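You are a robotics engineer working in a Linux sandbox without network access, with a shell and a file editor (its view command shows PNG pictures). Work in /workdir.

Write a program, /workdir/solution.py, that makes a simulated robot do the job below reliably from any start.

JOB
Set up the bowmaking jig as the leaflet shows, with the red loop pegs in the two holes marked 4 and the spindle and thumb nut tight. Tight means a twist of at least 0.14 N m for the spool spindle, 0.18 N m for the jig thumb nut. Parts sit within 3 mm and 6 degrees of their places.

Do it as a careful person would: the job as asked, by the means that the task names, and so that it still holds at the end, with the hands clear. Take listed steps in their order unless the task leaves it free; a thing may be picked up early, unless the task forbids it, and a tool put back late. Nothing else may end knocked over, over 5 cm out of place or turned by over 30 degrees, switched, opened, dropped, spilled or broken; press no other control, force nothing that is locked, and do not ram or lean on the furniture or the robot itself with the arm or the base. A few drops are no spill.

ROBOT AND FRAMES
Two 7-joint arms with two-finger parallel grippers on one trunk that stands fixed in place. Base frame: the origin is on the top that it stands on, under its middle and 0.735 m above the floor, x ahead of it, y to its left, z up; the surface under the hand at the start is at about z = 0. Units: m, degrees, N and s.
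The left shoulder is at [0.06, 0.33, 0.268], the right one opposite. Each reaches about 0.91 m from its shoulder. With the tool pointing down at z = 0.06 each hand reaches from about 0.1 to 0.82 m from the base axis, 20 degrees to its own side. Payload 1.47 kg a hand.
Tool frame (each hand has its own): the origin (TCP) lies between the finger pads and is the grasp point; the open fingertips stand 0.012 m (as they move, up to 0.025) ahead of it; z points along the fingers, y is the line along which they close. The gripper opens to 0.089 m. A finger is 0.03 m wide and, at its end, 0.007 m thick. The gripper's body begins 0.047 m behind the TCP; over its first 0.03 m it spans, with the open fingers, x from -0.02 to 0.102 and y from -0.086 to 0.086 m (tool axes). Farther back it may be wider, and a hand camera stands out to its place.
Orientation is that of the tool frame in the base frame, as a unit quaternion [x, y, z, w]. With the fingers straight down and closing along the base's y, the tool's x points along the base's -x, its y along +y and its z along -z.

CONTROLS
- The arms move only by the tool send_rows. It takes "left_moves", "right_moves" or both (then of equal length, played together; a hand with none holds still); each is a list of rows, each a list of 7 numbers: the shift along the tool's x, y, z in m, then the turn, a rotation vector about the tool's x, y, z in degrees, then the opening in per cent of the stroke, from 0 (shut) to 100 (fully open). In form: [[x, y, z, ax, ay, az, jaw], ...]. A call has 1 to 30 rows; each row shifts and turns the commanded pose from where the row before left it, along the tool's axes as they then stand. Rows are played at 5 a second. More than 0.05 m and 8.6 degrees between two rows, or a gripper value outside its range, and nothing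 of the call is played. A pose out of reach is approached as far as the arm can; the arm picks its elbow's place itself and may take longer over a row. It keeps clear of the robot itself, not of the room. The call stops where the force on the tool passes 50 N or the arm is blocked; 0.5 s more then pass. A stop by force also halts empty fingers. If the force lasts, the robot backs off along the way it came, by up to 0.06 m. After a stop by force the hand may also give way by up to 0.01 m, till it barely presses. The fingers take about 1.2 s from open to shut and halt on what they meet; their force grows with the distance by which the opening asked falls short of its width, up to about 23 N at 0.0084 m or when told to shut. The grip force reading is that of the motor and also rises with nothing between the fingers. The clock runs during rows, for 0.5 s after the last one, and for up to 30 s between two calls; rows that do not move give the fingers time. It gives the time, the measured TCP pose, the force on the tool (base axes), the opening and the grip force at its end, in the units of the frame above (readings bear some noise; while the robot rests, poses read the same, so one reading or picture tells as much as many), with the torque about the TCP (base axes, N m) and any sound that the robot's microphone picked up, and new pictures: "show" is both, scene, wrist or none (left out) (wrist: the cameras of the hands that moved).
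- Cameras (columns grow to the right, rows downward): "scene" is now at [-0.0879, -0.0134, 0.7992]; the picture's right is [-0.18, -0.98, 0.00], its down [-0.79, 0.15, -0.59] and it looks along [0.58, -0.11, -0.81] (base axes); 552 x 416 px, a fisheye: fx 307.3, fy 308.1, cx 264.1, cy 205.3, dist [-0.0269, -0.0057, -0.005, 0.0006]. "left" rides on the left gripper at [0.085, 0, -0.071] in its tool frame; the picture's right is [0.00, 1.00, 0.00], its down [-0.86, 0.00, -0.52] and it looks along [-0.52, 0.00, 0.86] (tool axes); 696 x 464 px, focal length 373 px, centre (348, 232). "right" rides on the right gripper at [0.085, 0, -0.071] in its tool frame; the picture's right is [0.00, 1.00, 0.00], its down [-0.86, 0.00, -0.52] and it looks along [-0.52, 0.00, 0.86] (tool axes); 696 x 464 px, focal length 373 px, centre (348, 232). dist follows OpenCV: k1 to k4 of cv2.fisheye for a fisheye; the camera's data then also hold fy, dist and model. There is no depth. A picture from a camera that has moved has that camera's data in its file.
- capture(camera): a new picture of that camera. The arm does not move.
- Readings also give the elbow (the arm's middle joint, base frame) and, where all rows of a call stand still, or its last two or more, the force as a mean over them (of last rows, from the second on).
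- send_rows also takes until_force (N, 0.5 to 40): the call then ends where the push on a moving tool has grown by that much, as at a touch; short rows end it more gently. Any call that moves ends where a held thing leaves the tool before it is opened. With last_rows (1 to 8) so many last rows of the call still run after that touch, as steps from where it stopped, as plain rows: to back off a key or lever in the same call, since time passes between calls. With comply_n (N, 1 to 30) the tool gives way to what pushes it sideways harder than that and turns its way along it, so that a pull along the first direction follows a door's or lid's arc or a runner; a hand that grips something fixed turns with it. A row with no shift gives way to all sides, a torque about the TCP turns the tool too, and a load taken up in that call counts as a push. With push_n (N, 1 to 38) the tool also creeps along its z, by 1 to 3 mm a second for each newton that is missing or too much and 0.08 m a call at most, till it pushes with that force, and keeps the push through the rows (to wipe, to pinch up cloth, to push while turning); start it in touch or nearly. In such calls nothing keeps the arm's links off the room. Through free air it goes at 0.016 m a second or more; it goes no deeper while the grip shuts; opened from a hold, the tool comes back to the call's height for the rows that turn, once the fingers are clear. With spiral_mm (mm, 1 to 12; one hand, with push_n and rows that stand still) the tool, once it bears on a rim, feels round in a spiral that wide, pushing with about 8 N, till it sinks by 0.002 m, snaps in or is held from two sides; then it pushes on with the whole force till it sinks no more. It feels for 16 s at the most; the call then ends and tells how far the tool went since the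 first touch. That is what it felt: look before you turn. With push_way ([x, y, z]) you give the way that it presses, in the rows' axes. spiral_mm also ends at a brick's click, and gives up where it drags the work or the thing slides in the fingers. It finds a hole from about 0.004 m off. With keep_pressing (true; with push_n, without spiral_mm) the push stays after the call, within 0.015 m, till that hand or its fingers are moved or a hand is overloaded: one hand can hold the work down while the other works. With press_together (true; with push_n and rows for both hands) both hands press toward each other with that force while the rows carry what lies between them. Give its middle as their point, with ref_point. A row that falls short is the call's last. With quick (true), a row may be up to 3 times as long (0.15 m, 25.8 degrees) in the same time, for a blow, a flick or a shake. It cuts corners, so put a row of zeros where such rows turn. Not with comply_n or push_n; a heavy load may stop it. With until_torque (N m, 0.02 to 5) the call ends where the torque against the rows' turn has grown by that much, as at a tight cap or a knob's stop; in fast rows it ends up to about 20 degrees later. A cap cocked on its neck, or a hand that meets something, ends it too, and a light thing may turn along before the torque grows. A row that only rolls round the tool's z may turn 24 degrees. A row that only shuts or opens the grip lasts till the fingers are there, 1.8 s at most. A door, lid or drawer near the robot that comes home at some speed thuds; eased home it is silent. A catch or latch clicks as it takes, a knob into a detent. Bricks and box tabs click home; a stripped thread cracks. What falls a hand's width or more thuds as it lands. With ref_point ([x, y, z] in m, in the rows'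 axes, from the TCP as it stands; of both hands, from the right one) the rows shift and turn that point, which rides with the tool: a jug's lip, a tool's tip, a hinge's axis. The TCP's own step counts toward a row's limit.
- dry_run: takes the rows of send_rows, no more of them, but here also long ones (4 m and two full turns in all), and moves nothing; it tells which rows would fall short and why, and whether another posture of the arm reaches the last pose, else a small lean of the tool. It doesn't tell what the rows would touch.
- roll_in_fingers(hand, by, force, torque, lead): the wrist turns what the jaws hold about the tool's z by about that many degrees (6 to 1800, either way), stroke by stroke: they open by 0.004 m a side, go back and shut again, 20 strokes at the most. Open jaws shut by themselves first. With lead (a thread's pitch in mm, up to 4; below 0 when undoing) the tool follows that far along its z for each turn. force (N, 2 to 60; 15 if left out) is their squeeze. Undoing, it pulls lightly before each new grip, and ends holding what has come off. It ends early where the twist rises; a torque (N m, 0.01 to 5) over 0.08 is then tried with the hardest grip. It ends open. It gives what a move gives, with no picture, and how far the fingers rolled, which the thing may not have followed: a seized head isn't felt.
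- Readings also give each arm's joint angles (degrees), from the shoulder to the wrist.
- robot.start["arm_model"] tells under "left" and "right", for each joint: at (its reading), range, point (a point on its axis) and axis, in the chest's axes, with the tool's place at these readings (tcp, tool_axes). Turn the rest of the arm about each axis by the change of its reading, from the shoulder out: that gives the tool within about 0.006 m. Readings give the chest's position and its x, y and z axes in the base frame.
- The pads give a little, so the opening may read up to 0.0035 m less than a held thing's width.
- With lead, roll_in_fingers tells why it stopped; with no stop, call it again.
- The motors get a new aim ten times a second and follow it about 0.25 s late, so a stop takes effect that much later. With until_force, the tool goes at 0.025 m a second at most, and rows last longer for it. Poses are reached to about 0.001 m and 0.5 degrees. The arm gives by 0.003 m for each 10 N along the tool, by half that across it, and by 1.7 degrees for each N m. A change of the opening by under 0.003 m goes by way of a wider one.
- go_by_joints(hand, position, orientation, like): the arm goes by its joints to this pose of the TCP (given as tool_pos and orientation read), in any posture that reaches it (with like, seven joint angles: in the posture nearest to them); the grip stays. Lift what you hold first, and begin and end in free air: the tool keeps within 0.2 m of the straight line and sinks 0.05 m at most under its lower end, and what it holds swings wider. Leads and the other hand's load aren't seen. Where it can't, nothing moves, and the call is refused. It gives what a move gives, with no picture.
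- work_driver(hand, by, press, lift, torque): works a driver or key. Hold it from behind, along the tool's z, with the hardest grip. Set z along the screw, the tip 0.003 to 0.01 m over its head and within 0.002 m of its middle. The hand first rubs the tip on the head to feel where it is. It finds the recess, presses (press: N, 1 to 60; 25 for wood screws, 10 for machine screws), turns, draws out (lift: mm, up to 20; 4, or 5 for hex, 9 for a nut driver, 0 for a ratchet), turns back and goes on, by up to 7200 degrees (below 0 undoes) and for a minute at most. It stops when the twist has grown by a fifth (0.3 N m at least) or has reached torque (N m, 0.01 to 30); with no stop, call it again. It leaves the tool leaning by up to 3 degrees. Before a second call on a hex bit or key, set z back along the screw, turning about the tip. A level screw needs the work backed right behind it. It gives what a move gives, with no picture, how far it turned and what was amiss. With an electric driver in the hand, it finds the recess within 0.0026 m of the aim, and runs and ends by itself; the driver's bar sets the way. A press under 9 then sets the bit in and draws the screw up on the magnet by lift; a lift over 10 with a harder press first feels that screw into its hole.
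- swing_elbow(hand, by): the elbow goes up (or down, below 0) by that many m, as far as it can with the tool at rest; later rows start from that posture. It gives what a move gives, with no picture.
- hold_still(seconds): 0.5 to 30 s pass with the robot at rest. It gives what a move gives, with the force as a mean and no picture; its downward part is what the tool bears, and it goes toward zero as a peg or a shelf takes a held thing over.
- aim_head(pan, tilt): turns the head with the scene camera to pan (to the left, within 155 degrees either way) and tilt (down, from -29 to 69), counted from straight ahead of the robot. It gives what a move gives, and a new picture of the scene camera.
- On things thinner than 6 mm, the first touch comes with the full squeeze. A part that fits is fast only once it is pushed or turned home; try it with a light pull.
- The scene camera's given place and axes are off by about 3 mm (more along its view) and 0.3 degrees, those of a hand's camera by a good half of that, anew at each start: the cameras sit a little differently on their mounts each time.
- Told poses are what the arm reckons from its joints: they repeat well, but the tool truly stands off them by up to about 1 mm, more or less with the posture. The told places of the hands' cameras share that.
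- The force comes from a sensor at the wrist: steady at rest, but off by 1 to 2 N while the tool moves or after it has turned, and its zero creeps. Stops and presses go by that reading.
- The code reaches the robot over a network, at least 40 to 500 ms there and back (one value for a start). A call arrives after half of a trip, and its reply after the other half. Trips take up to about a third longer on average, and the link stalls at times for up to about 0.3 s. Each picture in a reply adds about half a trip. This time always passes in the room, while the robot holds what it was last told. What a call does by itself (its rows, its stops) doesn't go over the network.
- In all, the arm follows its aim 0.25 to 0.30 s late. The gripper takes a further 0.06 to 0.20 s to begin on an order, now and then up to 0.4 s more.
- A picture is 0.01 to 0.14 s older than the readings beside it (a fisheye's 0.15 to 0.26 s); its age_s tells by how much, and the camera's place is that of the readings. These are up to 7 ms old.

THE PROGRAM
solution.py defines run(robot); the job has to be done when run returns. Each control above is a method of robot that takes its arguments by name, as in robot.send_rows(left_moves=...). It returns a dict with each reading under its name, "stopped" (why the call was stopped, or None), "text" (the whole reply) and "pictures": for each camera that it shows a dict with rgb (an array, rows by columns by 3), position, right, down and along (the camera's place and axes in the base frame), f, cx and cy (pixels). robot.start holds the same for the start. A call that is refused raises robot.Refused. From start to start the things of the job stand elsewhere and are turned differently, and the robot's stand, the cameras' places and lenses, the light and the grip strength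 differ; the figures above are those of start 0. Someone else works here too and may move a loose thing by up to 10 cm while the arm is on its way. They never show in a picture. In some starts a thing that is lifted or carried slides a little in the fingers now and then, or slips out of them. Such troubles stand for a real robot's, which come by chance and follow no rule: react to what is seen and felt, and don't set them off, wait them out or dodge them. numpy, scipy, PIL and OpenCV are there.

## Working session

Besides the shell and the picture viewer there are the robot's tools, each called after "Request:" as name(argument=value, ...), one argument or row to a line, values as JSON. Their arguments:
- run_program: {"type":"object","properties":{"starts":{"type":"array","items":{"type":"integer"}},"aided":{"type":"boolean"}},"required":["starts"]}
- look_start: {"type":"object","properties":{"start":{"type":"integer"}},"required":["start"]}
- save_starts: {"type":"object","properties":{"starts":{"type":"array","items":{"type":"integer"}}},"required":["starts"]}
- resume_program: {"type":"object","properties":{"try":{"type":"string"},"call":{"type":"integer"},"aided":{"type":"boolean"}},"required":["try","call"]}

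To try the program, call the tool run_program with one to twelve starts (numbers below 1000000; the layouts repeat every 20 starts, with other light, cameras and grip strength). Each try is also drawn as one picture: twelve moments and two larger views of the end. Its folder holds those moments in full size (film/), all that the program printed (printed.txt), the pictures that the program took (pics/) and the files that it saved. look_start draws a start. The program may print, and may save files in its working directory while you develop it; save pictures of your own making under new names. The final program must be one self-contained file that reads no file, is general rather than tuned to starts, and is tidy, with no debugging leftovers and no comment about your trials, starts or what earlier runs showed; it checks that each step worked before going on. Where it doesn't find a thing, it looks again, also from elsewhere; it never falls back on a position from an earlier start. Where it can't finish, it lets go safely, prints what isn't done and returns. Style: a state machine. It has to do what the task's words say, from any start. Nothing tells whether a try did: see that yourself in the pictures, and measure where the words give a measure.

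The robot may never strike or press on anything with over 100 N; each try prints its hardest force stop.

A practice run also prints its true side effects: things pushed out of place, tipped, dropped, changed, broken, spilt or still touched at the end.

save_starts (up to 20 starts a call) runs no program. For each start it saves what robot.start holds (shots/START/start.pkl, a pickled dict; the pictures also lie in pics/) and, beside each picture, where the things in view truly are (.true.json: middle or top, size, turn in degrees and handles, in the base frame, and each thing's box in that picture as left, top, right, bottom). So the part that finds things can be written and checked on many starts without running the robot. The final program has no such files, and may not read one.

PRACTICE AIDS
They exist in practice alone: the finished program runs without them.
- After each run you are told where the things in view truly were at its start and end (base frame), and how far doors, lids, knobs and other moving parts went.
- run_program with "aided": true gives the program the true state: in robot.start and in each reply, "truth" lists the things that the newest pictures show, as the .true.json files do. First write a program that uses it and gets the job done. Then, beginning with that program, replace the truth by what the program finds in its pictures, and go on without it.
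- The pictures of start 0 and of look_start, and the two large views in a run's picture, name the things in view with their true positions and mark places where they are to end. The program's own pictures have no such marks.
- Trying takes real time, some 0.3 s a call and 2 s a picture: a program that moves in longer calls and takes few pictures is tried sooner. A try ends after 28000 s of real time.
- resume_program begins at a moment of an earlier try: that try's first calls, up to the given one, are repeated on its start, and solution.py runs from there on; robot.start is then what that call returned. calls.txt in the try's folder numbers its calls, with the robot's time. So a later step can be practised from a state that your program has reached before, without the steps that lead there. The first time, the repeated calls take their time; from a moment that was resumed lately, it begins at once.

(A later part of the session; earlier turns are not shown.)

```bash
cd /workdir; cat dev/build.sh; wc -l dev/s*.py; cat dev/s5_task.py
```

```text
#!/bin/bash
# build.sh [final]
cd /workdir
cat dev/s1_geom.py dev/s2_things.py dev/s3_vision.py dev/s4_arm.py dev/s5_task.py > solution.py
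[ "$1" = final ] || cat dev/dbg.py $1 >> solution.py
python3 -m py_compile solution.py
  122 dev/s1_geom.py
  159 dev/s2_things.py
  382 dev/s3_vision.py
  370 dev/s4_arm.py
  710 dev/s5_task.py
 1743 total
# ---------------------------------------------------------------- planning

FINGER_ROOM = 0.014  # how much wider than a part the fingers open round it
LEAST_ROOM = 0.005  # the same in a cramped place
ASIDES = (0.0, 0.006, -0.006, 0.011, -0.011)  # how far off the pads' middle a part may be gripped
OVERHANGS = (0.013, 0.01, 0.007, 0.004, 0.0025, 0.001)  # how far the fingertips may reach past the grip point
STEEPEST_LEAN = 65  # of the tool against a part that it holds upright
LEAN_AT_SEAT = 50  # with more, the camera does not see the jig's holes
PUSH_ASIDES = (0.0, 0.008, -0.008, 0.013, -0.013, 0.016, -0.016)  # how far off the fingers' middle it may be pushed
PUSH_RUN_UP = 0.016  # how far behind the part the fingers come down


@dataclass
class Grasp:
    """The poses of a part and of the tool that grips it."""

    pose: np.ndarray
    tool: np.ndarray
    width: float  # of the part between the pads
    room: float = FINGER_ROOM
    regular: bool = False  # whether it is gripped where it must be to go to its seat

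    @property
    def held(self):
        return np.linalg.inv(self.tool) @ self.pose


@dataclass
class Plan:
    """How a part is to be moved: to its seat, or first to a place from which it can be gripped better."""

    arm: Arm
    grasp: Grasp
    target: np.ndarray  # of the part, where it goes
    rotation: np.ndarray  # of the tool there
    to_seat: bool


@dataclass
class Push:
    """How the shut fingers are to push a part out of a place where it cannot be gripped."""

    arm: Arm
    start: np.ndarray  # of the tool
    shift: np.ndarray


def lean_of(held):
    return np.degrees(np.arctan2(held[0, 2], -held[2, 2]))


def tool_for(held, rotation, target):
    """The tool pose, turned about as `rotation`, that gives a held part the foot and the axis of `target`."""
    rotation = swing(rotation @ held[:3, 2], target[:3, 2]) @ rotation
    return frame(target[:3, 3] - rotation @ held[:3, 3], rotation)


def blocked(relief, tool, point):
    """Whether something stands between the camera and the point."""
    way = to_outer(tool, CAMERA[:3, 3]) - point
    return relief.gap(frame(point), np.arange(0.02, np.linalg.norm(way), 0.003)[:, None] * unit(way)) < 0


def viewpoints(arm, bench, point, away, unlike=None):
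    """Tool poses from which the camera sees the point from this far away, the best first.

    Views across the corners of the jig are best: in them, things that stand in a row do not hide each other.
    With `unlike`, the view should be about square to that picture's.
    """
    tight, roomy, views = bench.relief(0.002), bench.relief(0.012), []
    for yaw, (lean, cost) in product(range(0, 360, 15), ((0, 0), (-15, 3), (15, 8))):
        rotation = tool_rotation(heading(bench.jig[:3, 0]) + yaw, lean)
        camera = frame(np.zeros(3), rotation) @ CAMERA
        pose = frame(point - away * camera[:3, 2] - camera[:3, 3], rotation)
        if roomy.gap(pose, hand_points(STROKE)) > 0.02:
            cost += arm.effort(pose) + 10 * abs(direction(2 * yaw)[0]) + 20 * blocked(tight, pose, point)
            if unlike is not None:
                cost += 40 * direction(tool_yaw(pose) - heading(unlike.eye - point))[0] ** 2
            views.append((cost, pose))
    return (pose for _, pose in sorted(views, key=lambda view: view[0])
            if arm.can_reach(pose, at_least(pose, FLIGHT_HEIGHT)))


def attitudes(ends, endwise):
    """Ways to turn the tool so that its pads meet a part's sides or ends, as (cost, part pose, tool rotation)."""
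    for end in ends:
        axis, upright = end[:3, 2], tilt(end) < 4
        for yaw, lean in product(range(0, 360, 15), range(-165, 166, 15) if tilt(end) > 60 else range(-45, 46, 15)):
            rotation = tool_rotation(yaw + (0 if upright else heading(axis)), lean)
            rotation = swing(rotation[:, 1], axis) @ rotation if endwise else swing(UP, axis) @ rotation
            if rotation[2, 2] < -0.499 and abs(rotation[2, 1]) < 0.22 and (yaw % 180 == 90 or not endwise):
                yield abs(lean) / 3 + 40 * abs(rotation[2, 1]) + angle_between(rotation[:, 2], -UP) / 10, end, rotation


def open_hand(width, room=FINGER_ROOM):
    return hand_points(round(width, 4), round(min(STROKE, width + room), 4))


class Planner:
    """Chooses the arm, the grasp and the way of placing for one part.

    `top` is where the part's upper face points, if that matters and cannot be seen.
    """

    def __init__(self, bench, step, pose, shunned, top=None):
        self.step, self.part, self.pose, self.shunned = step, step.part, pose, shunned
        ends = [pose, self.part.reversed(pose)]
        if top is None:
            self.ends = ends[:1 + (self.part.reversible and tilt(pose) > 60)]
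        else:
            self.ends = [max(ends, key=lambda end: end[:3, 2] @ top)]
        self.bare, self.tight, self.roomy = (bench.relief(margin, without=pose) for margin in (0.0, 0.002, 0.007))
        self.spots = bench.free_spots()

    def fits(self, grasp):
        """Whether the hand is clear of other things, and meets the part with nothing but its pads."""
        relief, hand = self.tight if grasp.room == FINGER_ROOM else self.bare, open_hand(grasp.width, grasp.room)
        if relief.gap(grasp.tool, hand[::19]) < 0.001 or relief.gap(grasp.tool, hand) < 0.001:
            return False
        x, y, z = to_outer(grasp.held, self.part.skin).T
        by_fingers = (abs(x) < 0.018) & (z < fingertip(grasp.width) + 0.003)
        return z.min() > 0.005 - PALM and np.all(abs(y[by_fingers]) < grasp.width / 2 + 0.0008)

    def grasps(self, height, width, endwise=False):
        """For each attitude and place on the pads, the best grasp round this height on the part, with its cost."""
        regular = (height, width) == (self.part.grip, self.part.width)
        deepest = self.part.grip - 0.0019 if regular else min(width / 2, self.part.radius) - 0.0009
        depths = sorted((3 * OVERHANGS[0] / overhang + 25 * (room < FINGER_ROOM), room, overhang)
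                        for room, overhang in product((FINGER_ROOM, LEAST_ROOM), OVERHANGS) if overhang < deepest)
        for (cost, end, rotation), aside in product(attitudes(self.ends, endwise), ASIDES):
            for extra, room, overhang in depths:
                tcp = to_outer(end, UP * height) - rotation @ [aside, 0, fingertip(width) - overhang]
                if self.fits(grasp := Grasp(end, frame(tcp, rotation), width, room, regular)):
                    cramped = self.roomy.gap(grasp.tool, open_hand(width)) < 0.001
                    yield cost + extra + 800 * abs(aside) + 6 * cramped, grasp
                    break

    @cached_property
    def regular_grasps(self):
        return list(self.grasps(self.part.grip, self.part.width))

    @cached_property
    def other_grasps(self):
        """A fallen rod can be taken into the open by any of its barrels, or by its two ends."""
        part = self.part
        holds = [(height, 2 * radius) for low, high, radius in part.barrels if radius > 0.0035
                 for height in np.linspace(low + 0.004, high - 0.004, int((high - low) / 0.015) + 2)]
        holds += [(part.length / 2, part.length, True)] * (part.length + LEAST_ROOM < STROKE)
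        return [(cost + 500 * abs(hold[0] - part.length / 2), grasp)
                for hold in holds if not part.bore for cost, grasp in self.grasps(*hold)]

    def usable(self, arm, tool):
        tried = any(arm is other and alike(tool, bad, 0.02, degrees) for other, bad, degrees in self.shunned)
        return not tried and arm.can_reach(tool, shifted(tool, 0.07 * UP))

    def can_stand_up(self, arm, pose):
        """Whether the arm could take a lying rod from its top end, slanted enough to hold it upright afterwards."""
        rotation = tool_rotation(heading(-pose[:3, 2]), self.part.lying - 45)
        tool = frame(to_outer(pose, UP * self.part.grip) - 0.036 * rotation[:, 2], rotation)
        return self.roomy.gap(tool, open_hand(self.part.width)) > 0 and self.usable(arm, tool)

    def cheapest(self, arm, grasp, options):
        """Of (cost, target, tool rotation), the cheapest that the arm can manage and go on from, or None."""
        tools = [(cost, target, tool_for(grasp.held, rotation, target)) for cost, target, rotation in options]
        tools = [(cost + arm.effort(tool), target, tool) for cost, target, tool in tools]
        for cost, target, tool in sorted(tools, key=lambda option: option[0]):
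            if self.tight.gap(tool, open_hand(grasp.width)) > 0.0005 and self.usable(arm, tool):
                if self.part.bore or tilt(target) < STEEPEST_LEAN or self.can_stand_up(arm, target):
                    return cost, target, tool[:3, :3]
        return None

    def at_seat(self, arm, grasp):
        """The camera should look across the jig, so as to see its holes, and past what already stands there."""
        seat, entry, options = self.step.pose(arm.jig), self.step.pose(arm.jig, self.step.entry + 0.002), []
        for yaw in range(-180, 180, 15):
            rotation = tool_rotation(heading(arm.jig[:3, 0]) + yaw, lean_of(grasp.held))
            hidden = blocked(self.tight, tool_for(grasp.held, rotation, entry), entry[:3, 3])
            options.append((8 * abs(direction(yaw)[1]) + 20 * hidden, seat, rotation))
        return self.cheapest(arm, grasp, options)

    def on_board(self, arm, grasp, lean):
        """At a free spot, with the tool leaning this much."""
        def remoteness(spot):
            return 10 * np.linalg.norm(spot - self.pose[:3, 3]) + 30 * abs(arm.polar(frame(spot))[1] - 0.42)

        part, options = self.part, []
        for spot, yaw in product(sorted(self.spots, key=remoteness)[:90:6], range(0, 360, 30)):
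            rotation = tool_rotation(yaw, lean)
            pose = part.placed(spot, rotation @ grasp.held[:3, :3])
            options.append((remoteness(spot), shifted(pose, UP * (BOARD_TOP - part.lowest(pose))), rotation))
        return self.cheapest(arm, grasp, options)

    def ways_down(self, grasp):
        """The tool's leans, with their costs, that leave a ring flat or on its rim, or a rod standing or lying."""
        part, lean = self.part, lean_of(grasp.held)
        if abs(grasp.held[1, 2]) > 0.9:
            return [(260, 0.0)]
        if part.bore and abs(lean) > 110:
            return [(170 + left, lean - np.copysign(left, lean)) for left in (90, 105)]
        if part.bore:
            return [(60 + 50 * (abs(lean) > STEEPEST_LEAN), lean - np.clip(lean, -45, 45))]
        lying = (260, lean - np.copysign(part.lying, lean))
        return [lying] if abs(lean) > STEEPEST_LEAN else [(300 if part.sunk else 60, lean), lying]

    def options(self, arms, grasps):
        """What may be tried, as (cost, arm, grasp, the tool's lean on the board or None for the seat)."""
        for cost, grasp in grasps:
            lean = abs(lean_of(grasp.held))
            square = lean < 1 and tilt(grasp.pose) < 4 and abs(grasp.held[0, 3]) < 0.001
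            to_seat = grasp.regular and (square or (self.part.sunk > 0 and lean < LEAN_AT_SEAT))
            for arm, (extra, way) in product(arms, [(0, None)] * bool(to_seat) + self.ways_down(grasp)):
                yield cost + extra + arm.effort(grasp.tool), arm, grasp, way

    def best_of(self, arms, grasps):
        plans, tried = [], set()
        for cost, arm, grasp, way in sorted(self.options(arms, grasps), key=lambda option: option[0]):
            if len(plans) > 5 or any(cost > total for total, _ in plans):
                break
            kind = (arm, way and round(way), *grasp.held[:3, 2:].round(3).flat)
            if kind not in tried and self.usable(arm, grasp.tool):
                tried.add(kind)
                if placing := self.at_seat(arm, grasp) if way is None else self.on_board(arm, grasp, way):
                    plans.append((cost + placing[0], Plan(arm, grasp, *placing[1:], to_seat=way is None)))
        return min(plans, key=lambda plan: plan[0], default=(0, None))[1]

    def plan(self, arms):
        return self.best_of(arms, self.regular_grasps) or self.best_of(arms, self.other_grasps)

    def pushes(self):
        """Straight pushes on a rod's ends or a ring's rim, as (room gained, tool pose, shift)."""
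        skin, floor, tip = to_outer(self.pose, self.part.skin), self.part.lowest(self.pose), fingertip(0.0)
        room = np.minimum(0.04, self.bare.level_room(floor))
        for way, side, aside in product(range(0, 360, 30 if self.part.bore else 180), (90, -90), PUSH_ASIDES):
            ahead = direction(heading(self.pose[:3, 2]) + way)
            depths, rotation = skin @ ahead, tool_rotation(heading(ahead) + side)
            rear = skin[depths < depths.min() + 0.0015].mean(0)
            tool = frame(rear - PUSH_RUN_UP * ahead - rotation @ [aside, 0, tip - 0.003], rotation)
            tool = at_least(tool, floor + tip + 0.003)
            for stroke in np.arange(0.0, 0.3, 0.01):
                if self.tight.gap(shifted(tool, stroke * ahead), hand_points(0.0)) < 0.001:
                    break
                body = rear + (np.linspace(0, np.ptp(depths), 9)[:, None] + stroke - PUSH_RUN_UP / 2) * ahead
                if stroke > 0.025 and body[:, 0].min() > TRUNK_AREA[1]:
                    yield room[tuple(cells(body).T)].mean() - 0.2 * abs(aside) - 0.04 * stroke, tool, stroke * ahead

    def push(self, arms):
        options = [(arm.effort(tool) - 2000 * room, Push(arm, tool, shift))
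                   for (room, tool, shift), arm in product(self.pushes(), arms)]
        for _, push in sorted(options, key=lambda option: option[0]):
            if self.usable(push.arm, push.start) and push.arm.can_reach(shifted(push.start, push.shift)):
                return push
        return None


def next_aim(misses, rotation):
    """Where, against its seen place, a hole most likely is after these misses. Sight is least sure along the view."""
    offsets = grid((-0.004, 0.0041, -0.004, 0.0041), 0.0002)
    along = direction(tool_yaw(frame(UP, rotation)))
    odds = (1 + (offsets @ along / 0.0016) ** 2 + (offsets @ np.cross(UP, along) / 0.001) ** 2) ** -2.5
    for miss in misses:
        odds *= 1 - 0.95 * np.exp(-(np.linalg.norm(offsets - miss, axis=2) / 0.0009) ** 4)
    return offsets.reshape(-1, 3)[ndimage.gaussian_filter(odds, 2).argmax()]


# ---------------------------------------------------------------- the job

SURVEY_SPOTS = ((0.56, 0.27), (0.45, 0.29), (0.28, 0.27), (0.36, 0.08))  # for the left hand; mirrored for the right
PROBE_OFFSET = 0.01  # how far beside its hole a part first touches down
TRIES_PER_MEASUREMENT = 4
< truncated lines 283-428 >
                    self.overview.append((arm, arm.look()))
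        self.rough_jig = find_jig([picture for _, picture in self.overview])
        if self.rough_jig is None and self.bench is None:
            raise Trouble("the jig is not in sight")
        if self.bench is None:
            return State.CALIBRATE
        unmoved = self.rough_jig is None or all(alike(arm.jig, self.rough_jig, 0.003, 0.8) for arm in self.arms)
        return State.TAKE_STOCK if unmoved else State.CALIBRATE

    def calibrate(self):
        """See the jig from three sides with each hand, which tells both its place and how the camera sits."""
        jig, covered = self.rough_jig, [step.spot for step in self.bench.done] if self.bench else []
        for arm in sorted(self.arms, key=lambda arm: arm is not self.arm):
            self.use(arm)
            bearing, pictures = arm.polar(jig)[0], []
            arm.fly(frame([*jig[:2, 3], FLIGHT_HEIGHT], tool_rotation(bearing - 120)))
            for twist, height in ((-120, 0.18), (0, 0.2), (120, 0.18)):
                arm.move(*arm.route(frame([*jig[:2, 3], height], tool_rotation(bearing + twist)), 0.0))
                pictures.append(arm.look())
            fitted, clarity = fit_jig_and_mount(pictures, jig, covered)
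            if clarity < 0.25:
                raise Trouble("the jig is not where it was seen")
            arm.jig, arm.mount = fitted, pictures[0].mount
        if not alike(*(arm.jig for arm in self.arms), 0.004, 1.0):
            raise Trouble("the two hands see the jig in different places")
        self.bench = self.bench or Bench(self.arm.jig)
        self.bench.jig = self.arm.jig
        return State.TAKE_STOCK

    def take_stock(self):
        """Find the loose parts in the survey's pictures."""
        bench, pictures = self.bench, [picture for _, picture in self.overview]
        for arm, picture in self.overview:
            picture.mount = arm.mount
            picture.balance(bench.board)
        for part in bench.loose:
            if bench.pending(part):
                bench.search(part, pictures)
        self.overview = []
        return State.CHOOSE

    def choose(self):
        """Take the next step's part: one that is on its spot already, else one that has fallen, else the nearest."""
        bench, step = self.bench, self.step
        if step is None:
            return State.INSPECT
        if not bench.loose[step.part]:
            raise Trouble(f"no {step.part.name} is in sight")
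        for pose in sorted(bench.loose[step.part],
                           key=lambda at: (not step.holds(bench.jig, at), tilt(at) < 15, distance(at, bench.jig))):
            planner = self.planner(pose)
            if plan := planner.plan(self.arms) or planner.push(self.arms):
                self.sighting = pose
                self.use(plan.arm)
                return State.LOCATE
        self.shunned = []
        raise Trouble(f"the {step.part.name} cannot be gripped where it is")

    def locate(self):
        """Look at the part closely from two sides; it may have been moved since it was seen."""
        arm, step, part = self.arm, self.step, self.step.part
        arm.set_opening(STROKE)
        first = self.view(part.middle(self.sighting), 0.3)
        if colour_match(part, self.sighting, [first]) < 0.2:
            self.sight([first])
        if not self.sight([first, self.view(part.middle(self.sighting), 0.23, unlike=first)]):
            raise Trouble(f"the {part.name} is not where it was seen")
        return State.CHECK if step.holds(arm.jig, self.sighting) and not step.thread else State.APPROACH

    def approach(self):
        """Bring the open hand over the best grasp that it can get to."""
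        arm, relief = self.arm, self.bench.relief(0.012)
        planner = self.planner(self.sighting)
        for _ in range(MOST_GRASPS):
            self.plan = planner.plan([arm])
            if self.plan is None:
                break
            tool = self.heading_for = self.plan.grasp.tool
            hand = np.vstack([open_hand(self.plan.grasp.width), hand_points(STROKE)])
            rise = max(0.02, 0.014 - relief.gap(tool, hand))
            with suppress(NoWay):
                arm.travel(shifted(tool, UP * rise), relief, tool)
                return State.PICK
            self.shun(8)
        return self.setback(State.CHOOSE) if planner.plan(self.arms) else State.NUDGE

    def nudge(self):
        """Push the part gently with the shut fingers to where there is more room round it."""
        arm, part, relief = self.arm, self.step.part, self.bench.relief(0.012)
        push = self.planner(self.sighting).push([arm])
        if push is None:
            return self.setback(State.CHOOSE)
        self.heading_for, end = push.start, shifted(push.start, push.shift)
        arm.set_opening(0.0)
        above = shifted(push.start, UP * max(0.02, 0.014 - relief.gap(push.start, hand_points(0.0))))
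        arm.travel(above, relief, push.start, end)
        arm.settle(above)
        if arm.feel_to(push.start, stride=0.002):
            raise Trouble("the fingers met something on the way down")
        arm.feel_to(end, stride=0.003, force=3)
        moved = arm.pose[:3, 3] - push.start[:3, 3]
        arm.move(shifted(arm.pose, -0.003 * unit(push.shift)))
        arm.rise(stride=0.02)
        self.shun(8)
        self.bench.forget(part, self.sighting)
        self.sighting = shifted(self.sighting, 0.9 * moved * [1, 1, 0])
        return self.setback(State.LOCATE)

    def pick(self):
        """Look once more, close the fingers on the part and lift it."""
        arm, part, grasp = self.arm, self.step.part, self.plan.grasp
        in_sight = self.sight(self.close_ups + [arm.look(self.bench.board)])
        if not (in_sight and part.same_pose(self.sighting, grasp.pose)):
            self.heading_for = None
            arm.rise()
            return self.setback(State.LOCATE)
        correction = part.middle(self.sighting) - part.middle(grasp.pose)
        pose = shifted(grasp.pose, correction)
        tool = at_least(shifted(grasp.tool, correction), grasp.tool[2, 3] - 0.001)
        arm.set_opening(grasp.width + grasp.room)
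        if arm.feel_to(shifted(tool, 0.006 * UP), force=5):
            raise Trouble("the fingers met something on the way down")
        arm.settle(shifted(tool, 0.006 * UP))
        if arm.feel_to(tool, stride=0.002):
            arm.move(shifted(arm.pose, 0.001 * UP))
        held = np.linalg.inv(arm.pose) @ pose
        arm.set_opening(0.0)
        if abs(arm.width - grasp.width) > 0.0035:
            raise Trouble(f"the fingers did not close on the {part.name}")
        self.bench.forget(part, self.sighting)
        self.heading_for, self.misses = None, []
        if self.step.holds(arm.jig, pose):
            return State.SCREW
        if grasp.regular:  # the pads centre the part and turn it into their plane
            rotation = turn([0, 180 - lean_of(held), 0])
            held = frame(to_outer(held, UP * part.grip) * [1, 0, 1] - part.grip * rotation[:, 2], rotation)
        arm.load, arm.held, arm.grip_width = part, held, grasp.width
        arm.move(shifted(arm.pose, 0.002 * UP))
        if arm.feel_to(shifted(arm.pose, UP * (part.sunk + 0.015)), force=10):
            arm.let_go()
            raise Trouble(f"the {part.name} is stuck")
        return State.MEASURE if self.plan.to_seat else State.SET_DOWN

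    def put_down(self, target, rotation):
        arm, part = self.arm, self.step.part
        tool = self.heading_for = tool_for(arm.held, rotation, target)
        arm.carry(shifted(tool, 0.02 * UP), self.bench.relief(0.012), tool)
        if not (arm.feel_to(shifted(tool, 0.005 * UP), stride=0.002)
                or arm.feel_to(shifted(tool, -0.008 * UP), stride=0.001)):
            raise Trouble("the board was not felt")
        arm.let_go()
        arm.move(shifted(arm.pose, 0.06 * UP), stride=0.015)
        self.bench.note(part, [target] + self.bench.loose[part])
        self.heading_for = None

    def set_down(self):
        self.put_down(self.plan.target, self.plan.rotation)
        if self.top is not None:
            self.top = self.plan.target[:3, 2]
        return self.setback(State.CHOOSE)

    def aim(self, height, offset=0.0):
        """The tool pose that has the held part's foot at this height over its hole, or beside it."""
        return tool_for(self.arm.held, self.plan.rotation, shifted(self.step.pose(self.arm.jig, height), offset))

    def foot(self):
        """The held part's foot against its spot on the jig's top."""
        return (self.arm.pose @ self.arm.held - self.step.pose(self.arm.jig, 0.0))[:3, 3]

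    def measure(self):
        """Touch down beside the hole to learn the part's height in the fingers; then see part and jig together."""
        arm, entry, aside = self.arm, self.step.entry, PROBE_OFFSET * self.plan.rotation[:, 1]
        self.heading_for = self.aim(self.step.seat)
        arm.carry(self.aim(entry + 0.025, aside), self.bench.relief(0.012), self.heading_for)
        self.follow_jig(arm.look())
        if not (arm.feel_to(self.aim(entry + 0.007, aside), stride=0.0015, force=3)
                or arm.feel_to(self.aim(entry - 0.012, aside), stride=0.001, force=3)):
            raise Trouble("the part touched nothing beside its hole")
        arm.held = np.linalg.inv(arm.pose) @ shifted(arm.pose @ arm.held, UP * (entry - self.foot()[2]))
        arm.move(shifted(arm.pose, 0.003 * UP))
        picture = arm.look()
        self.watch_load(picture)
        self.follow_jig(picture)
        return State.INSERT

    def insert(self):
        """Lower the part lightly where its hole most likely is, till it sinks to its seat or onto its thread."""
        arm, step = self.arm, self.step
        rest, start = step.seat + step.thread, step.entry
        for _ in range(TRIES_PER_MEASUREMENT):
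            offset = next_aim(self.misses, self.plan.rotation)
            arm.move(self.aim(start + 0.003, offset), stride=0.005)
            arm.settle(self.aim(start + 0.002, offset))
            tried, height = self.foot() * [1, 1, 0], start + 0.001
            arm.ease_down(0.007, stride=0.0005)
            while rest + 0.0015 < self.foot()[2] < height - 0.0013:
                height = self.foot()[2]
                arm.ease_down(height - rest + 0.003, stride=0.0005 if height > start - 0.002 else 0.001)
            if self.foot()[2] <= rest + 0.0015:
                self.heading_for = None
                if step.thread:
                    return State.ENGAGE
                arm.let_go()
                return State.CHECK
            self.misses.append(tried)
            start = min(step.entry, self.foot()[2] + 0.001) if step.part.bore else step.entry
            arm.move(shifted(arm.pose, UP * (start + 0.003 - self.foot()[2])), stride=0.005)
        if len(self.misses) >= MOST_MISSES:
            raise Trouble("the part does not go in")
        return State.MEASURE

    def engage(self):
        """Make sure that the thread bears the part. A nut that sinks past its start has to be turned over."""
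        arm, step = self.arm, self.step
        sunk = step.part.bore and self.foot()[2] < step.seat + step.thread - 0.0005
        if sunk and not arm.feel_to(shifted(arm.pose, -0.0025 * UP), stride=0.001, force=3):
            self.top = -UP
            raise Trouble(f"the {step.part.name} does not catch on the thread this way up")
        return State.SCREW

    def screw(self):
        """Run the part down its thread till it resists."""
        self.arm.load = self.arm.held = None
        left = 360 * (1000 * self.step.thread / THREAD_PITCH_MM + 3)
        while left > 0:
            rolled, reason = self.arm.roll(1080, torque=0.1)
            if reason:
                return State.TIGHTEN
            left -= max(rolled, 180)
        raise Trouble("the thread does not take")

    def tighten(self):
        """Grip the part by its widest rim and turn it till it stands a twist well over the one asked for."""
        arm, step, part = self.arm, self.step, self.step.part
        if 2 * part.radius > part.width + 0.005:
            arm.set_opening(2 * part.radius + 0.01)
            height = max(0.003 + fingertip(2 * part.radius), part.length - PALM + 0.002)
            if arm.feel_to(frame(step.pose(arm.jig, step.seat + height)[:3, 3], arm.pose[:3, :3]), stride=0.003):
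                arm.move(shifted(arm.pose, 0.001 * UP))
        for margin in (0.07, 0.07, 0.06, 0.05, 0.04, 0.03, 0.03):
            rolled, reason = arm.roll(120, torque=step.twist + margin)
            if "torque asked for" in reason and rolled < 30:
                print(f"The {part.name} stands a twist of {step.twist + margin:.2f} N m.")
                return State.CHECK
        raise Trouble(f"the {part.name} does not get tight")

    def check(self):
        """Draw the hand up and see that the part sits on its seat."""
        arm, bench, step = self.arm, self.bench, self.step
        seat = step.pose(arm.jig)
        bench.note(step.part, [seat] + bench.loose[step.part])
        arm.rise(seat[2, 3] + step.part.length + 0.05, stride=0.015)
        arm.set_opening(STROKE)
        if self.unseated([step], step.part.middle(seat), 0.25):
            raise Trouble(f"the {step.part.name} is not on its seat")
        bench.forget(step.part, seat)
        bench.done.append(step)
        self.top, self.shunned, self.setbacks = None, [], 0
        print(f"Done: {step.name}.")
        return State.CHOOSE

    def inspect(self):
        """See that the dowels and the pegs still stand in their holes."""
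        astray = self.unseated([step for step in STEPS if step.part.sunk], self.bench.jig[:3, 3] + 0.02 * UP, 0.3)
        self.bench.done = [step for step in STEPS if step not in astray]
        if astray:
            raise Trouble(f"a {astray[0].part.name} is no longer on its seat")
        return State.FINISH

    def recover(self):
        """Put down what the hand holds, draw it up and look over the table afresh."""
        arm = self.arm
        self.shun(25)
        if arm.load:
            grasp = Grasp(arm.pose @ arm.held, arm.pose, arm.grip_width)
            planner = self.planner(grasp.pose)
            placings = (planner.on_board(arm, grasp, lean) for _, lean in sorted(planner.ways_down(grasp)))
            if placing := next(filter(None, placings), None):
                self.put_down(*placing[1:])
        arm.release()
        return State.SURVEY

    def finish(self):
        for clear in (self.arm.release, self.arm.park):
            try:
                clear()
            except (Trouble, self.robot.Refused) as trouble:
                print(f"FINISH: {trouble}")
        undone = [step.name for step in STEPS if not self.bench or step not in self.bench.done]
        print("Not done: " + "; ".join(undone) + "." if undone else "The jig is set up.")
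        return State.END


def run(robot):
    Job(robot).run()
```

```bash
cd /workdir; sed -n 278,432p dev/s5_task.py
```

```text
    TAKE_STOCK = auto()
    CHOOSE = auto()
    LOCATE = auto()
    APPROACH = auto()
    PICK = auto()
    SET_DOWN = auto()
    NUDGE = auto()
    MEASURE = auto()
    INSERT = auto()
    ENGAGE = auto()
    SCREW = auto()
    TIGHTEN = auto()
    CHECK = auto()
    INSPECT = auto()
    RECOVER = auto()
    FINISH = auto()
    END = auto()


class Job:
    """The state machine. Each state has a method of its name, which returns the next state."""

    def __init__(self, robot):
        self.robot = robot
        self.arms = [Arm(robot, "right"), Arm(robot, "left")]
        self.arm = self.arms[0]  # the one at work; the other is parked
        self.bench = self.plan = None
        self.overview = []  # (arm, picture) of the last survey
        self.rough_jig = None  # the jig as the last survey showed it
        self.sighting, self.close_ups = None, []  # the pose of the part at hand, and the pictures that gave it
        self.top = None  # where its upper face points, once it has turned out to be upside down
        self.misses = []  # where it was tried in vain, against the seen place of its hole
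        self.heading_for, self.shunned = None, []  # the tool pose aimed at, and those that gave trouble in this step
        self.setbacks = self.surveys = 0

    @property
    def step(self):
        return next((step for step in STEPS if step not in self.bench.done), None)

    def run(self):
        state = State.SURVEY
        while state is not State.END:
            try:
                state = getattr(self, state.name.lower())()
            except (Trouble, self.robot.Refused) as trouble:
                print(f"{state.name}: {trouble}")
                state = self.setback(State.RECOVER)

    def setback(self, state):
        self.setbacks += 1
        return state if self.setbacks <= MOST_SETBACKS else State.FINISH

    def shun(self, degrees):
        """For the rest of this step, avoid the pose that the tool was heading for, and those so near to it."""
        if self.heading_for is not None:
            self.shunned.append((self.arm, self.heading_for, degrees))
        self.heading_for = None

    def planner(self, pose):
        return Planner(self.bench, self.step, pose, self.shunned, self.top)

    def use(self, arm):
        for other in self.arms:
            if other is not arm:
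                other.park()
        self.arm = arm

    # -- looking

    def view(self, point, away, unlike=None):
        """Look at a point with the empty hand; with `unlike`, go round it from where that picture was taken."""
        arm = self.arm
        for pose in viewpoints(arm, self.bench, point, away, unlike):
            with suppress(NoWay):
                if unlike is None:
                    arm.fly(pose)
                arm.travel(pose, self.bench.relief(0.012))
                return arm.look(self.bench.board)
        raise Trouble("there is no place to look from")

    def sight(self, pictures):
        """Update the pose of the part at hand from these pictures; tells whether they show it."""
        bench, part = self.bench, self.step.part
        seen = min(bench.search(part, pictures, self.sighting), default=None,
                   key=lambda pose: np.linalg.norm(part.middle(pose) - part.middle(self.sighting)))
        if seen is None or colour_match(part, seen, pictures[-1:]) < 0.2:
            return False
        bench.note(part, [seen] + bench.loose[part])
        self.sighting, self.close_ups = seen, pictures
        return True

    def follow_jig(self, picture):
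        """Update the jig's place from the holes in a picture taken over it."""
        covered = [step.spot for step in (*self.bench.done, self.step) if step]
        jig, clarity = fit_jig([picture], self.arm.jig, covered, [0.002, 0.002, 0, 0, 0, 0.4], 6)
        if clarity < 0.25:
            raise Trouble("the jig's holes are not where they were")
        self.arm.jig = self.bench.jig = jig

    def watch_load(self, picture):
        """Measure how the part sits in the fingers; the height of its foot is known."""
        arm, spread = self.arm, [0.0015, 0.0008, 0.0002, 0.3, 2, 0]
        slides = np.array([0.0, -0.002, 0.002, -0.004, 0.004])
        poses, clarities = zip(*(fit_part(arm.load, arm.pose @ arm.held @ frame([x, 0, 0]), [picture], spread, 0.002)
                                 for x in slides))
        best = np.argmax(clarities - 45 * np.abs(slides))
        if clarities[best] > 0.35:
            arm.held = np.linalg.inv(arm.pose) @ poses[best]

    def seated(self, step, pictures):
        """Whether the pictures show the step's part on its seat."""
        seat = step.pose(self.arm.jig)
        starts = [shifted(seat, UP * rise) for rise in (0.0, 0.005, 0.01)]
        pose, quality = best_fit(step.part, starts, pictures, [0.0004, 0.0004, 0.003, 0.5, 0.5, 0], 0.002)
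        return quality > 0.2 and distance(pose, seat) < 0.003

    def unseated(self, steps, point, away):
        """Those steps whose parts are off their seats. What one view leaves in doubt, a second one decides."""
        pictures = []
        while steps and len(pictures) < 2:
            pictures.append(self.view(point, away, *pictures))
            self.follow_jig(pictures[-1])
            steps = [step for step in steps if not self.seated(step, pictures)]
        return steps

    # -- states

    def survey(self):
        """Picture the whole table with both hands, each time from other sides, and find the jig."""
        yaw = (0, 60, -60)[self.surveys % 3]
        self.surveys, self.overview = self.surveys + 1, []
        for arm in sorted(self.arms, key=lambda arm: arm is not self.arm):
            self.use(arm)
            for x, y in SURVEY_SPOTS:
                pose = frame([x, arm.sign * y, 0.32], tool_rotation(arm.sign * yaw, 15))
                if arm.can_reach(pose):
                    arm.fly(pose)
                    arm.set_opening(STROKE)
                    self.overview.append((arm, arm.look()))
        self.rough_jig = find_jig([picture for _, picture in self.overview])
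        if self.rough_jig is None and self.bench is None:
            raise Trouble("the jig is not in sight")
        if self.bench is None:
            return State.CALIBRATE
        unmoved = self.rough_jig is None or all(alike(arm.jig, self.rough_jig, 0.003, 0.8) for arm in self.arms)
        return State.TAKE_STOCK if unmoved else State.CALIBRATE

    def calibrate(self):
        """See the jig from three sides with each hand, which tells both its place and how the camera sits."""
        jig, covered = self.rough_jig, [step.spot for step in self.bench.done] if self.bench else []
        for arm in sorted(self.arms, key=lambda arm: arm is not self.arm):
            self.use(arm)
            bearing, pictures = arm.polar(jig)[0], []
            arm.fly(frame([*jig[:2, 3], FLIGHT_HEIGHT], tool_rotation(bearing - 120)))
            for twist, height in ((-120, 0.18), (0, 0.2), (120, 0.18)):
```

```bash
cd /workdir; cat dev/s1_geom.py dev/s2_things.py
```

```text
"""Set up the bowmaking jig: two dowels, two loop pegs, spindle, spool, washer and thumb nut.

All things are found with the hand cameras. Poses are 4 x 4 matrices in the base frame; units are m, degrees and N.
"""

from contextlib import suppress
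from dataclasses import dataclass
from enum import Enum, auto
from functools import cached_property, lru_cache
from itertools import combinations, product

import cv2
import numpy as np
from scipy import ndimage, optimize
from scipy.spatial.transform import Rotation

# ---------------------------------------------------------------- geometry

UP = np.array([0.0, 0.0, 1.0])


def unit(v):
    return v / np.maximum(np.linalg.norm(v, axis=-1, keepdims=True), 1e-12)


def wrap(degrees):
    return (degrees + 180.0) % 360.0 - 180.0


def heading(v):
    return np.degrees(np.arctan2(v[1], v[0]))


def direction(degrees):
    return np.array([np.cos(np.radians(degrees)), np.sin(np.radians(degrees)), 0.0])


def angle_between(a, b):
    return np.degrees(np.arctan2(np.linalg.norm(np.cross(a, b)), np.dot(a, b)))


def turn(rotation_vector):
    return Rotation.from_rotvec(rotation_vector, degrees=True).as_matrix()


def swing(a, b):
    """The shortest rotation that takes direction a to direction b."""
    return turn(unit(np.cross(a, b) + [0.0, 1e-9, 0.0]) * angle_between(a, b))


def frame(position, rotation=np.eye(3)):
    pose = np.eye(4)
    pose[:3, :3], pose[:3, 3] = rotation, position
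    return pose


def from_step(step):
    """The pose made by a shift and a rotation vector."""
    return frame(step[:3], turn(step[3:]))


def step_between(a, b):
    """The shift and the rotation vector, in a's axes, that lead from pose a to pose b."""
    apart = np.linalg.inv(a) @ b
    return np.concatenate([apart[:3, 3], Rotation.from_matrix(apart[:3, :3]).as_rotvec(degrees=True)])


def distance(a, b):
    return np.linalg.norm(a[:3, 3] - b[:3, 3])


def alike(a, b, shift, degrees):
    return distance(a, b) < shift and np.linalg.norm(step_between(a, b)[3:]) < degrees


def tilt(pose):
    return angle_between(pose[:3, 2], UP)


def shifted(pose, by):
    return frame(pose[:3, 3] + by, pose[:3, :3])


def at_least(pose, z):
    return shifted(pose, UP * max(0.0, z - pose[2, 3]))


def to_outer(pose, points):
    return points @ pose[:3, :3].T + pose[:3, 3]


def to_inner(pose, points):
    return (points - pose[:3, 3]) @ pose[:3, :3]


def tool_rotation(yaw, lean=0.0):
    """Fingers down with the camera on the side `yaw`; a positive lean raises the camera."""
    return turn(UP * yaw) @ np.diag([1.0, -1.0, -1.0]) @ turn([0, lean, 0])


def tool_yaw(pose):
    return heading(swing(pose[:3, 2], -UP) @ pose[:3, 0])


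def within(points, area, margin=0.0):
    """Whether points lie in an area (x from, x to, y from, y to)."""
    x, y = points[..., 0], points[..., 1]
    return (x > area[0] - margin) & (x < area[1] + margin) & (y > area[2] - margin) & (y < area[3] + margin)


def grid(area, step, z=0.0):
    x, y = np.meshgrid(np.arange(area[0], area[1], step), np.arange(area[2], area[3], step), indexing="ij")
    return np.dstack([x, y, np.full_like(x, z)])


def circle(centre, radius, spacing=0.0015):
    """Points and tangents of a circle about the z direction."""
    angles = np.linspace(0, 2 * np.pi, max(16, int(2 * np.pi * radius / spacing)), endpoint=False)
    cos, sin = np.cos(angles), np.sin(angles)
    return centre + radius * np.column_stack([cos, sin, 0 * cos]), np.column_stack([-sin, cos, 0 * cos])


# ---------------------------------------------------------------- the kit


@dataclass(frozen=True)
class Part:
    """A round part. Its frame has the origin at its foot and z along its axis."""

    name: str
    barrels: tuple  # (from, to, radius) of the cylinders that make up its shape
    coloured: int  # so many of the first barrels have the colour below
    colour: tuple  # ranges of warmth, tint and lightness, measured against the board's wood
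    grip: float  # the height at which it is gripped
    width: float  # its width there
    bore: float = 0.0  # the radius of its through hole
    sunk: float = 0.0  # how deep it stands in its holder
    lying: float = 90.0  # its tilt when it lies on its side
    reversible: bool = True

    @property
    def length(self):
        return max(top for _, top, _ in self.barrels)

    @property
    def radius(self):
        return max(radius for _, _, radius in self.barrels)

    @cached_property
    def skin(self):
        """Points all over its barrels."""
        return np.vstack([circle(UP * z, radius, 0.004)[0] for low, high, radius in self.barrels
                          for z in np.linspace(low, high, int((high - low) / 0.003) + 2)])

    def middle(self, pose):
        return to_outer(pose, UP * self.length / 2)

    def placed(self, middle, rotation):
        return frame(middle - rotation[:, 2] * self.length / 2, rotation)

    def reversed(self, pose):
        return pose @ from_step([0, 0, self.length, 0, 180, 0])

    def same_pose(self, a, b):
        crossing = np.linalg.norm(np.cross(a[:3, 2], b[:3, 2]))
        return np.linalg.norm(self.middle(a) - self.middle(b)) < 0.004 and crossing * self.length < 0.006

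    def lowest(self, pose):
        rise, sideways = pose[2, 2], np.hypot(pose[0, 2], pose[1, 2])
        return pose[2, 3] + min(z * rise - radius * sideways for *ends, radius in self.barrels for z in ends)

    def rims(self, pose, start=0.0):
        """For each barrel, points round its two ends; what lies below `start` is left out."""
        return [to_outer(pose, np.vstack([circle(UP * max(z, start), radius, 0.005)[0] for z in ends]))
                for *ends, radius in self.barrels]


DOWEL = Part("dowel", ((0.001, 0.119, 0.005), (0.0, 0.12, 0.004)),
             1, ((-0.17, 0.35), (0.03, 0.2), (-9, -0.25)), grip=0.088, width=0.01, sunk=0.018)
PEG = Part("loop peg", ((0.016, 0.064, 0.008), (0.016, 0.066, 0.0062), (0.0015, 0.016, 0.004), (0.0, 0.016, 0.0028)),
           2, ((0.0, 9), (0.35, 9), (-9, 9)), grip=0.044, width=0.016, sunk=0.016, reversible=False)
SPINDLE = Part("spindle", ((0.0005, 0.0135, 0.0156), (0.0, 0.063, 0.006), (0.0, 0.075, 0.003)),
               2, ((-0.6, -0.11), (-0.06, 0.11), (-9, -0.2)), grip=0.042, width=0.012, lying=101.5, reversible=False)
SPOOL = Part("spool", ((0.0, 0.002, 0.028), (0.04, 0.042, 0.028), (0.0, 0.042, 0.0265)),
             3, ((-0.5, 0.15), (-9, -0.29), (-9, 9)), grip=0.026, width=0.056, bore=0.0065)
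WASHER = Part("washer", ((0.0, 0.009, 0.0168),),
              1, ((-0.5, -0.095), (-0.08, 0.06), (-0.5, 9)), grip=0.0045, width=0.0335, bore=0.0066)
NUT = Part("thumb nut", ((0.0, 0.012, 0.0127),),
           1, ((0.24, 9), (-0.6, -0.11), (-9, 9)), grip=0.006, width=0.0255, bore=0.0036)

# The jig's frame has its origin on the jig's top at the zero mark; the numerals lie toward -x.
INCH = 0.0254
BOARD_TOP, PIN_TOP, HOLDER_TOP, JIG_TOP = 0.009, 0.015, 0.03, 0.036
JIG_HOLES = np.array([[side * 0.009, 0.0, 0.00525] for side in (1, -1)]
                     + [[0.0, mark * INCH, 0.00425] for mark in (-5, -4, -3, -2, 2, 3, 4, 5)])  # x, y, radius
STUD = (0.0, -0.185)
THREAD_PITCH_MM = 1.0
NUMERALS_AREA = (-0.041, -0.029, -0.135, 0.135)
JIG_AREA = (-0.048, 0.048, -0.23, 0.15)
HOLDER_HOLES = {DOWEL: ((0.0505, 0.22), (0.0505, 0.28)), PEG: ((-0.1195, 0.09), (-0.1195, 0.15))}
HOLDER_RIM = 0.0155  # how far a holder reaches past the middles of its holes
PIN_AREA = (-0.135, -0.124, -0.106, -0.095)  # a short wooden pin stands in the board
BOARD_AREA = (-0.22, 0.355, -0.48, 0.40)
LEAFLET_AREA = (0.157, 0.355, -0.253, 0.173)
LEAFLET_SLOPE = 1.4


@dataclass(frozen=True)
class Step:
    """One step of the leaflet. Heights are those of the part's foot over the jig's top."""

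    name: str
    part: Part
    spot: tuple  # on the jig
    entry: float  # where the part would stop if it missed its hole
    seat: float  # where it ends
    thread: float = 0.0  # the way down to the seat that is screwed
    twist: float = 0.0  # what counts as tight, in N m

    def pose(self, jig, height=None):
        return frame(to_outer(jig, np.array([*self.spot, self.seat if height is None else height])))

    def holds(self, jig, pose):
        """Whether a part at this pose is on its seat or, if it is screwed, somewhere on its thread."""
        off = pose[:3, 3] - self.pose(jig, self.seat + self.thread / 2)[:3, 3]
        return np.hypot(*off[:2]) < 0.004 and abs(off[2]) < self.thread / 2 + 0.0025 and tilt(pose) < 8


STEPS = (
    Step("first dowel in its centre hole", DOWEL, (-0.009, 0.0), 0.0, -0.018),
    Step("second dowel in its centre hole", DOWEL, (0.009, 0.0), 0.0, -0.018),
    Step("first loop peg in a hole marked 4", PEG, (0.0, -4 * INCH), 0.0, -0.016),
    Step("second loop peg in a hole marked 4", PEG, (0.0, 4 * INCH), 0.0, -0.016),
    Step("spindle tight on the stud", SPINDLE, STUD, 0.009, 0.0, thread=0.006, twist=0.14),
    Step("spool on the spindle", SPOOL, STUD, 0.075, 0.014),
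    Step("washer on the spool", WASHER, STUD, 0.075, 0.056),
    Step("thumb nut tight on the spindle", NUT, STUD, 0.075, 0.065, thread=0.006, twist=0.18),
)

# ---------------------------------------------------------------- the hand, in its tool frame

STROKE = 0.089
PALM = 0.046  # behind the TCP
CAMERA = frame([0.085, 0.0, -0.071], turn([0, -31.3, 0]) @ turn([0, 0, 90]))
HAND_BLOCKS = (  # x, y and z ranges of the links, the camera, the body and the wrist
    ((-0.02, 0.02), (-0.075, 0.075), (-0.077, -PALM)),
    ((0.02, 0.102), (-0.05, 0.05), (-0.12, -0.047)),
    ((-0.04, 0.04), (-0.06, 0.06), (-0.16, -0.077)),
    ((-0.05, 0.05), (-0.05, 0.05), (-0.26, -0.16)),
)
WRIST = np.array([0.0, 0.0, -0.25])
WRIST_RINGS = ((-0.225, 0.08), (-0.235, 0.105), (-0.25, 0.117), (-0.27, 0.121), (-0.29, 0.117))  # z and radius


def fingertip(opening):
    """How far the fingertips stand ahead of the TCP; they swing on a parallel linkage."""
    return np.sqrt(0.055 ** 2 - ((opening - 0.018) / 2) ** 2) - 0.03


def finger_blocks(opening):
    """The x, y and z ranges of the blocks that make up both fingers."""
    inner, tip = opening / 2, fingertip(opening)
    pieces = ((0.015, 0.008, 0.0, 0.02), (0.015, 0.013, 0.02, 0.045), (0.018, 0.03, 0.045, 0.065))
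    return [((-half, half), sorted([side * inner, side * (inner + thick)]), (tip - far, tip - near))
            for side in (1, -1) for half, thick, near, far in pieces]


def surface(block, step):
    axes = [np.linspace(low, high, int((high - low) / step) + 2) for low, high in block]
    points = np.array(np.meshgrid(*axes)).reshape(3, -1).T
    return points[((points == points.min(0)) | (points == points.max(0))).any(1)]


@lru_cache(maxsize=None)
def hand_points(*openings):
    """Points all over the hand, with the fingers at each of these openings."""
    fingers = [surface(block, 0.005) for opening in openings for block in finger_blocks(opening)]
    wrist = [circle(UP * z, radius, 0.012)[0] for z, radius in WRIST_RINGS]
    return np.vstack(fingers + [surface(block, 0.009) for block in HAND_BLOCKS] + wrist)
```

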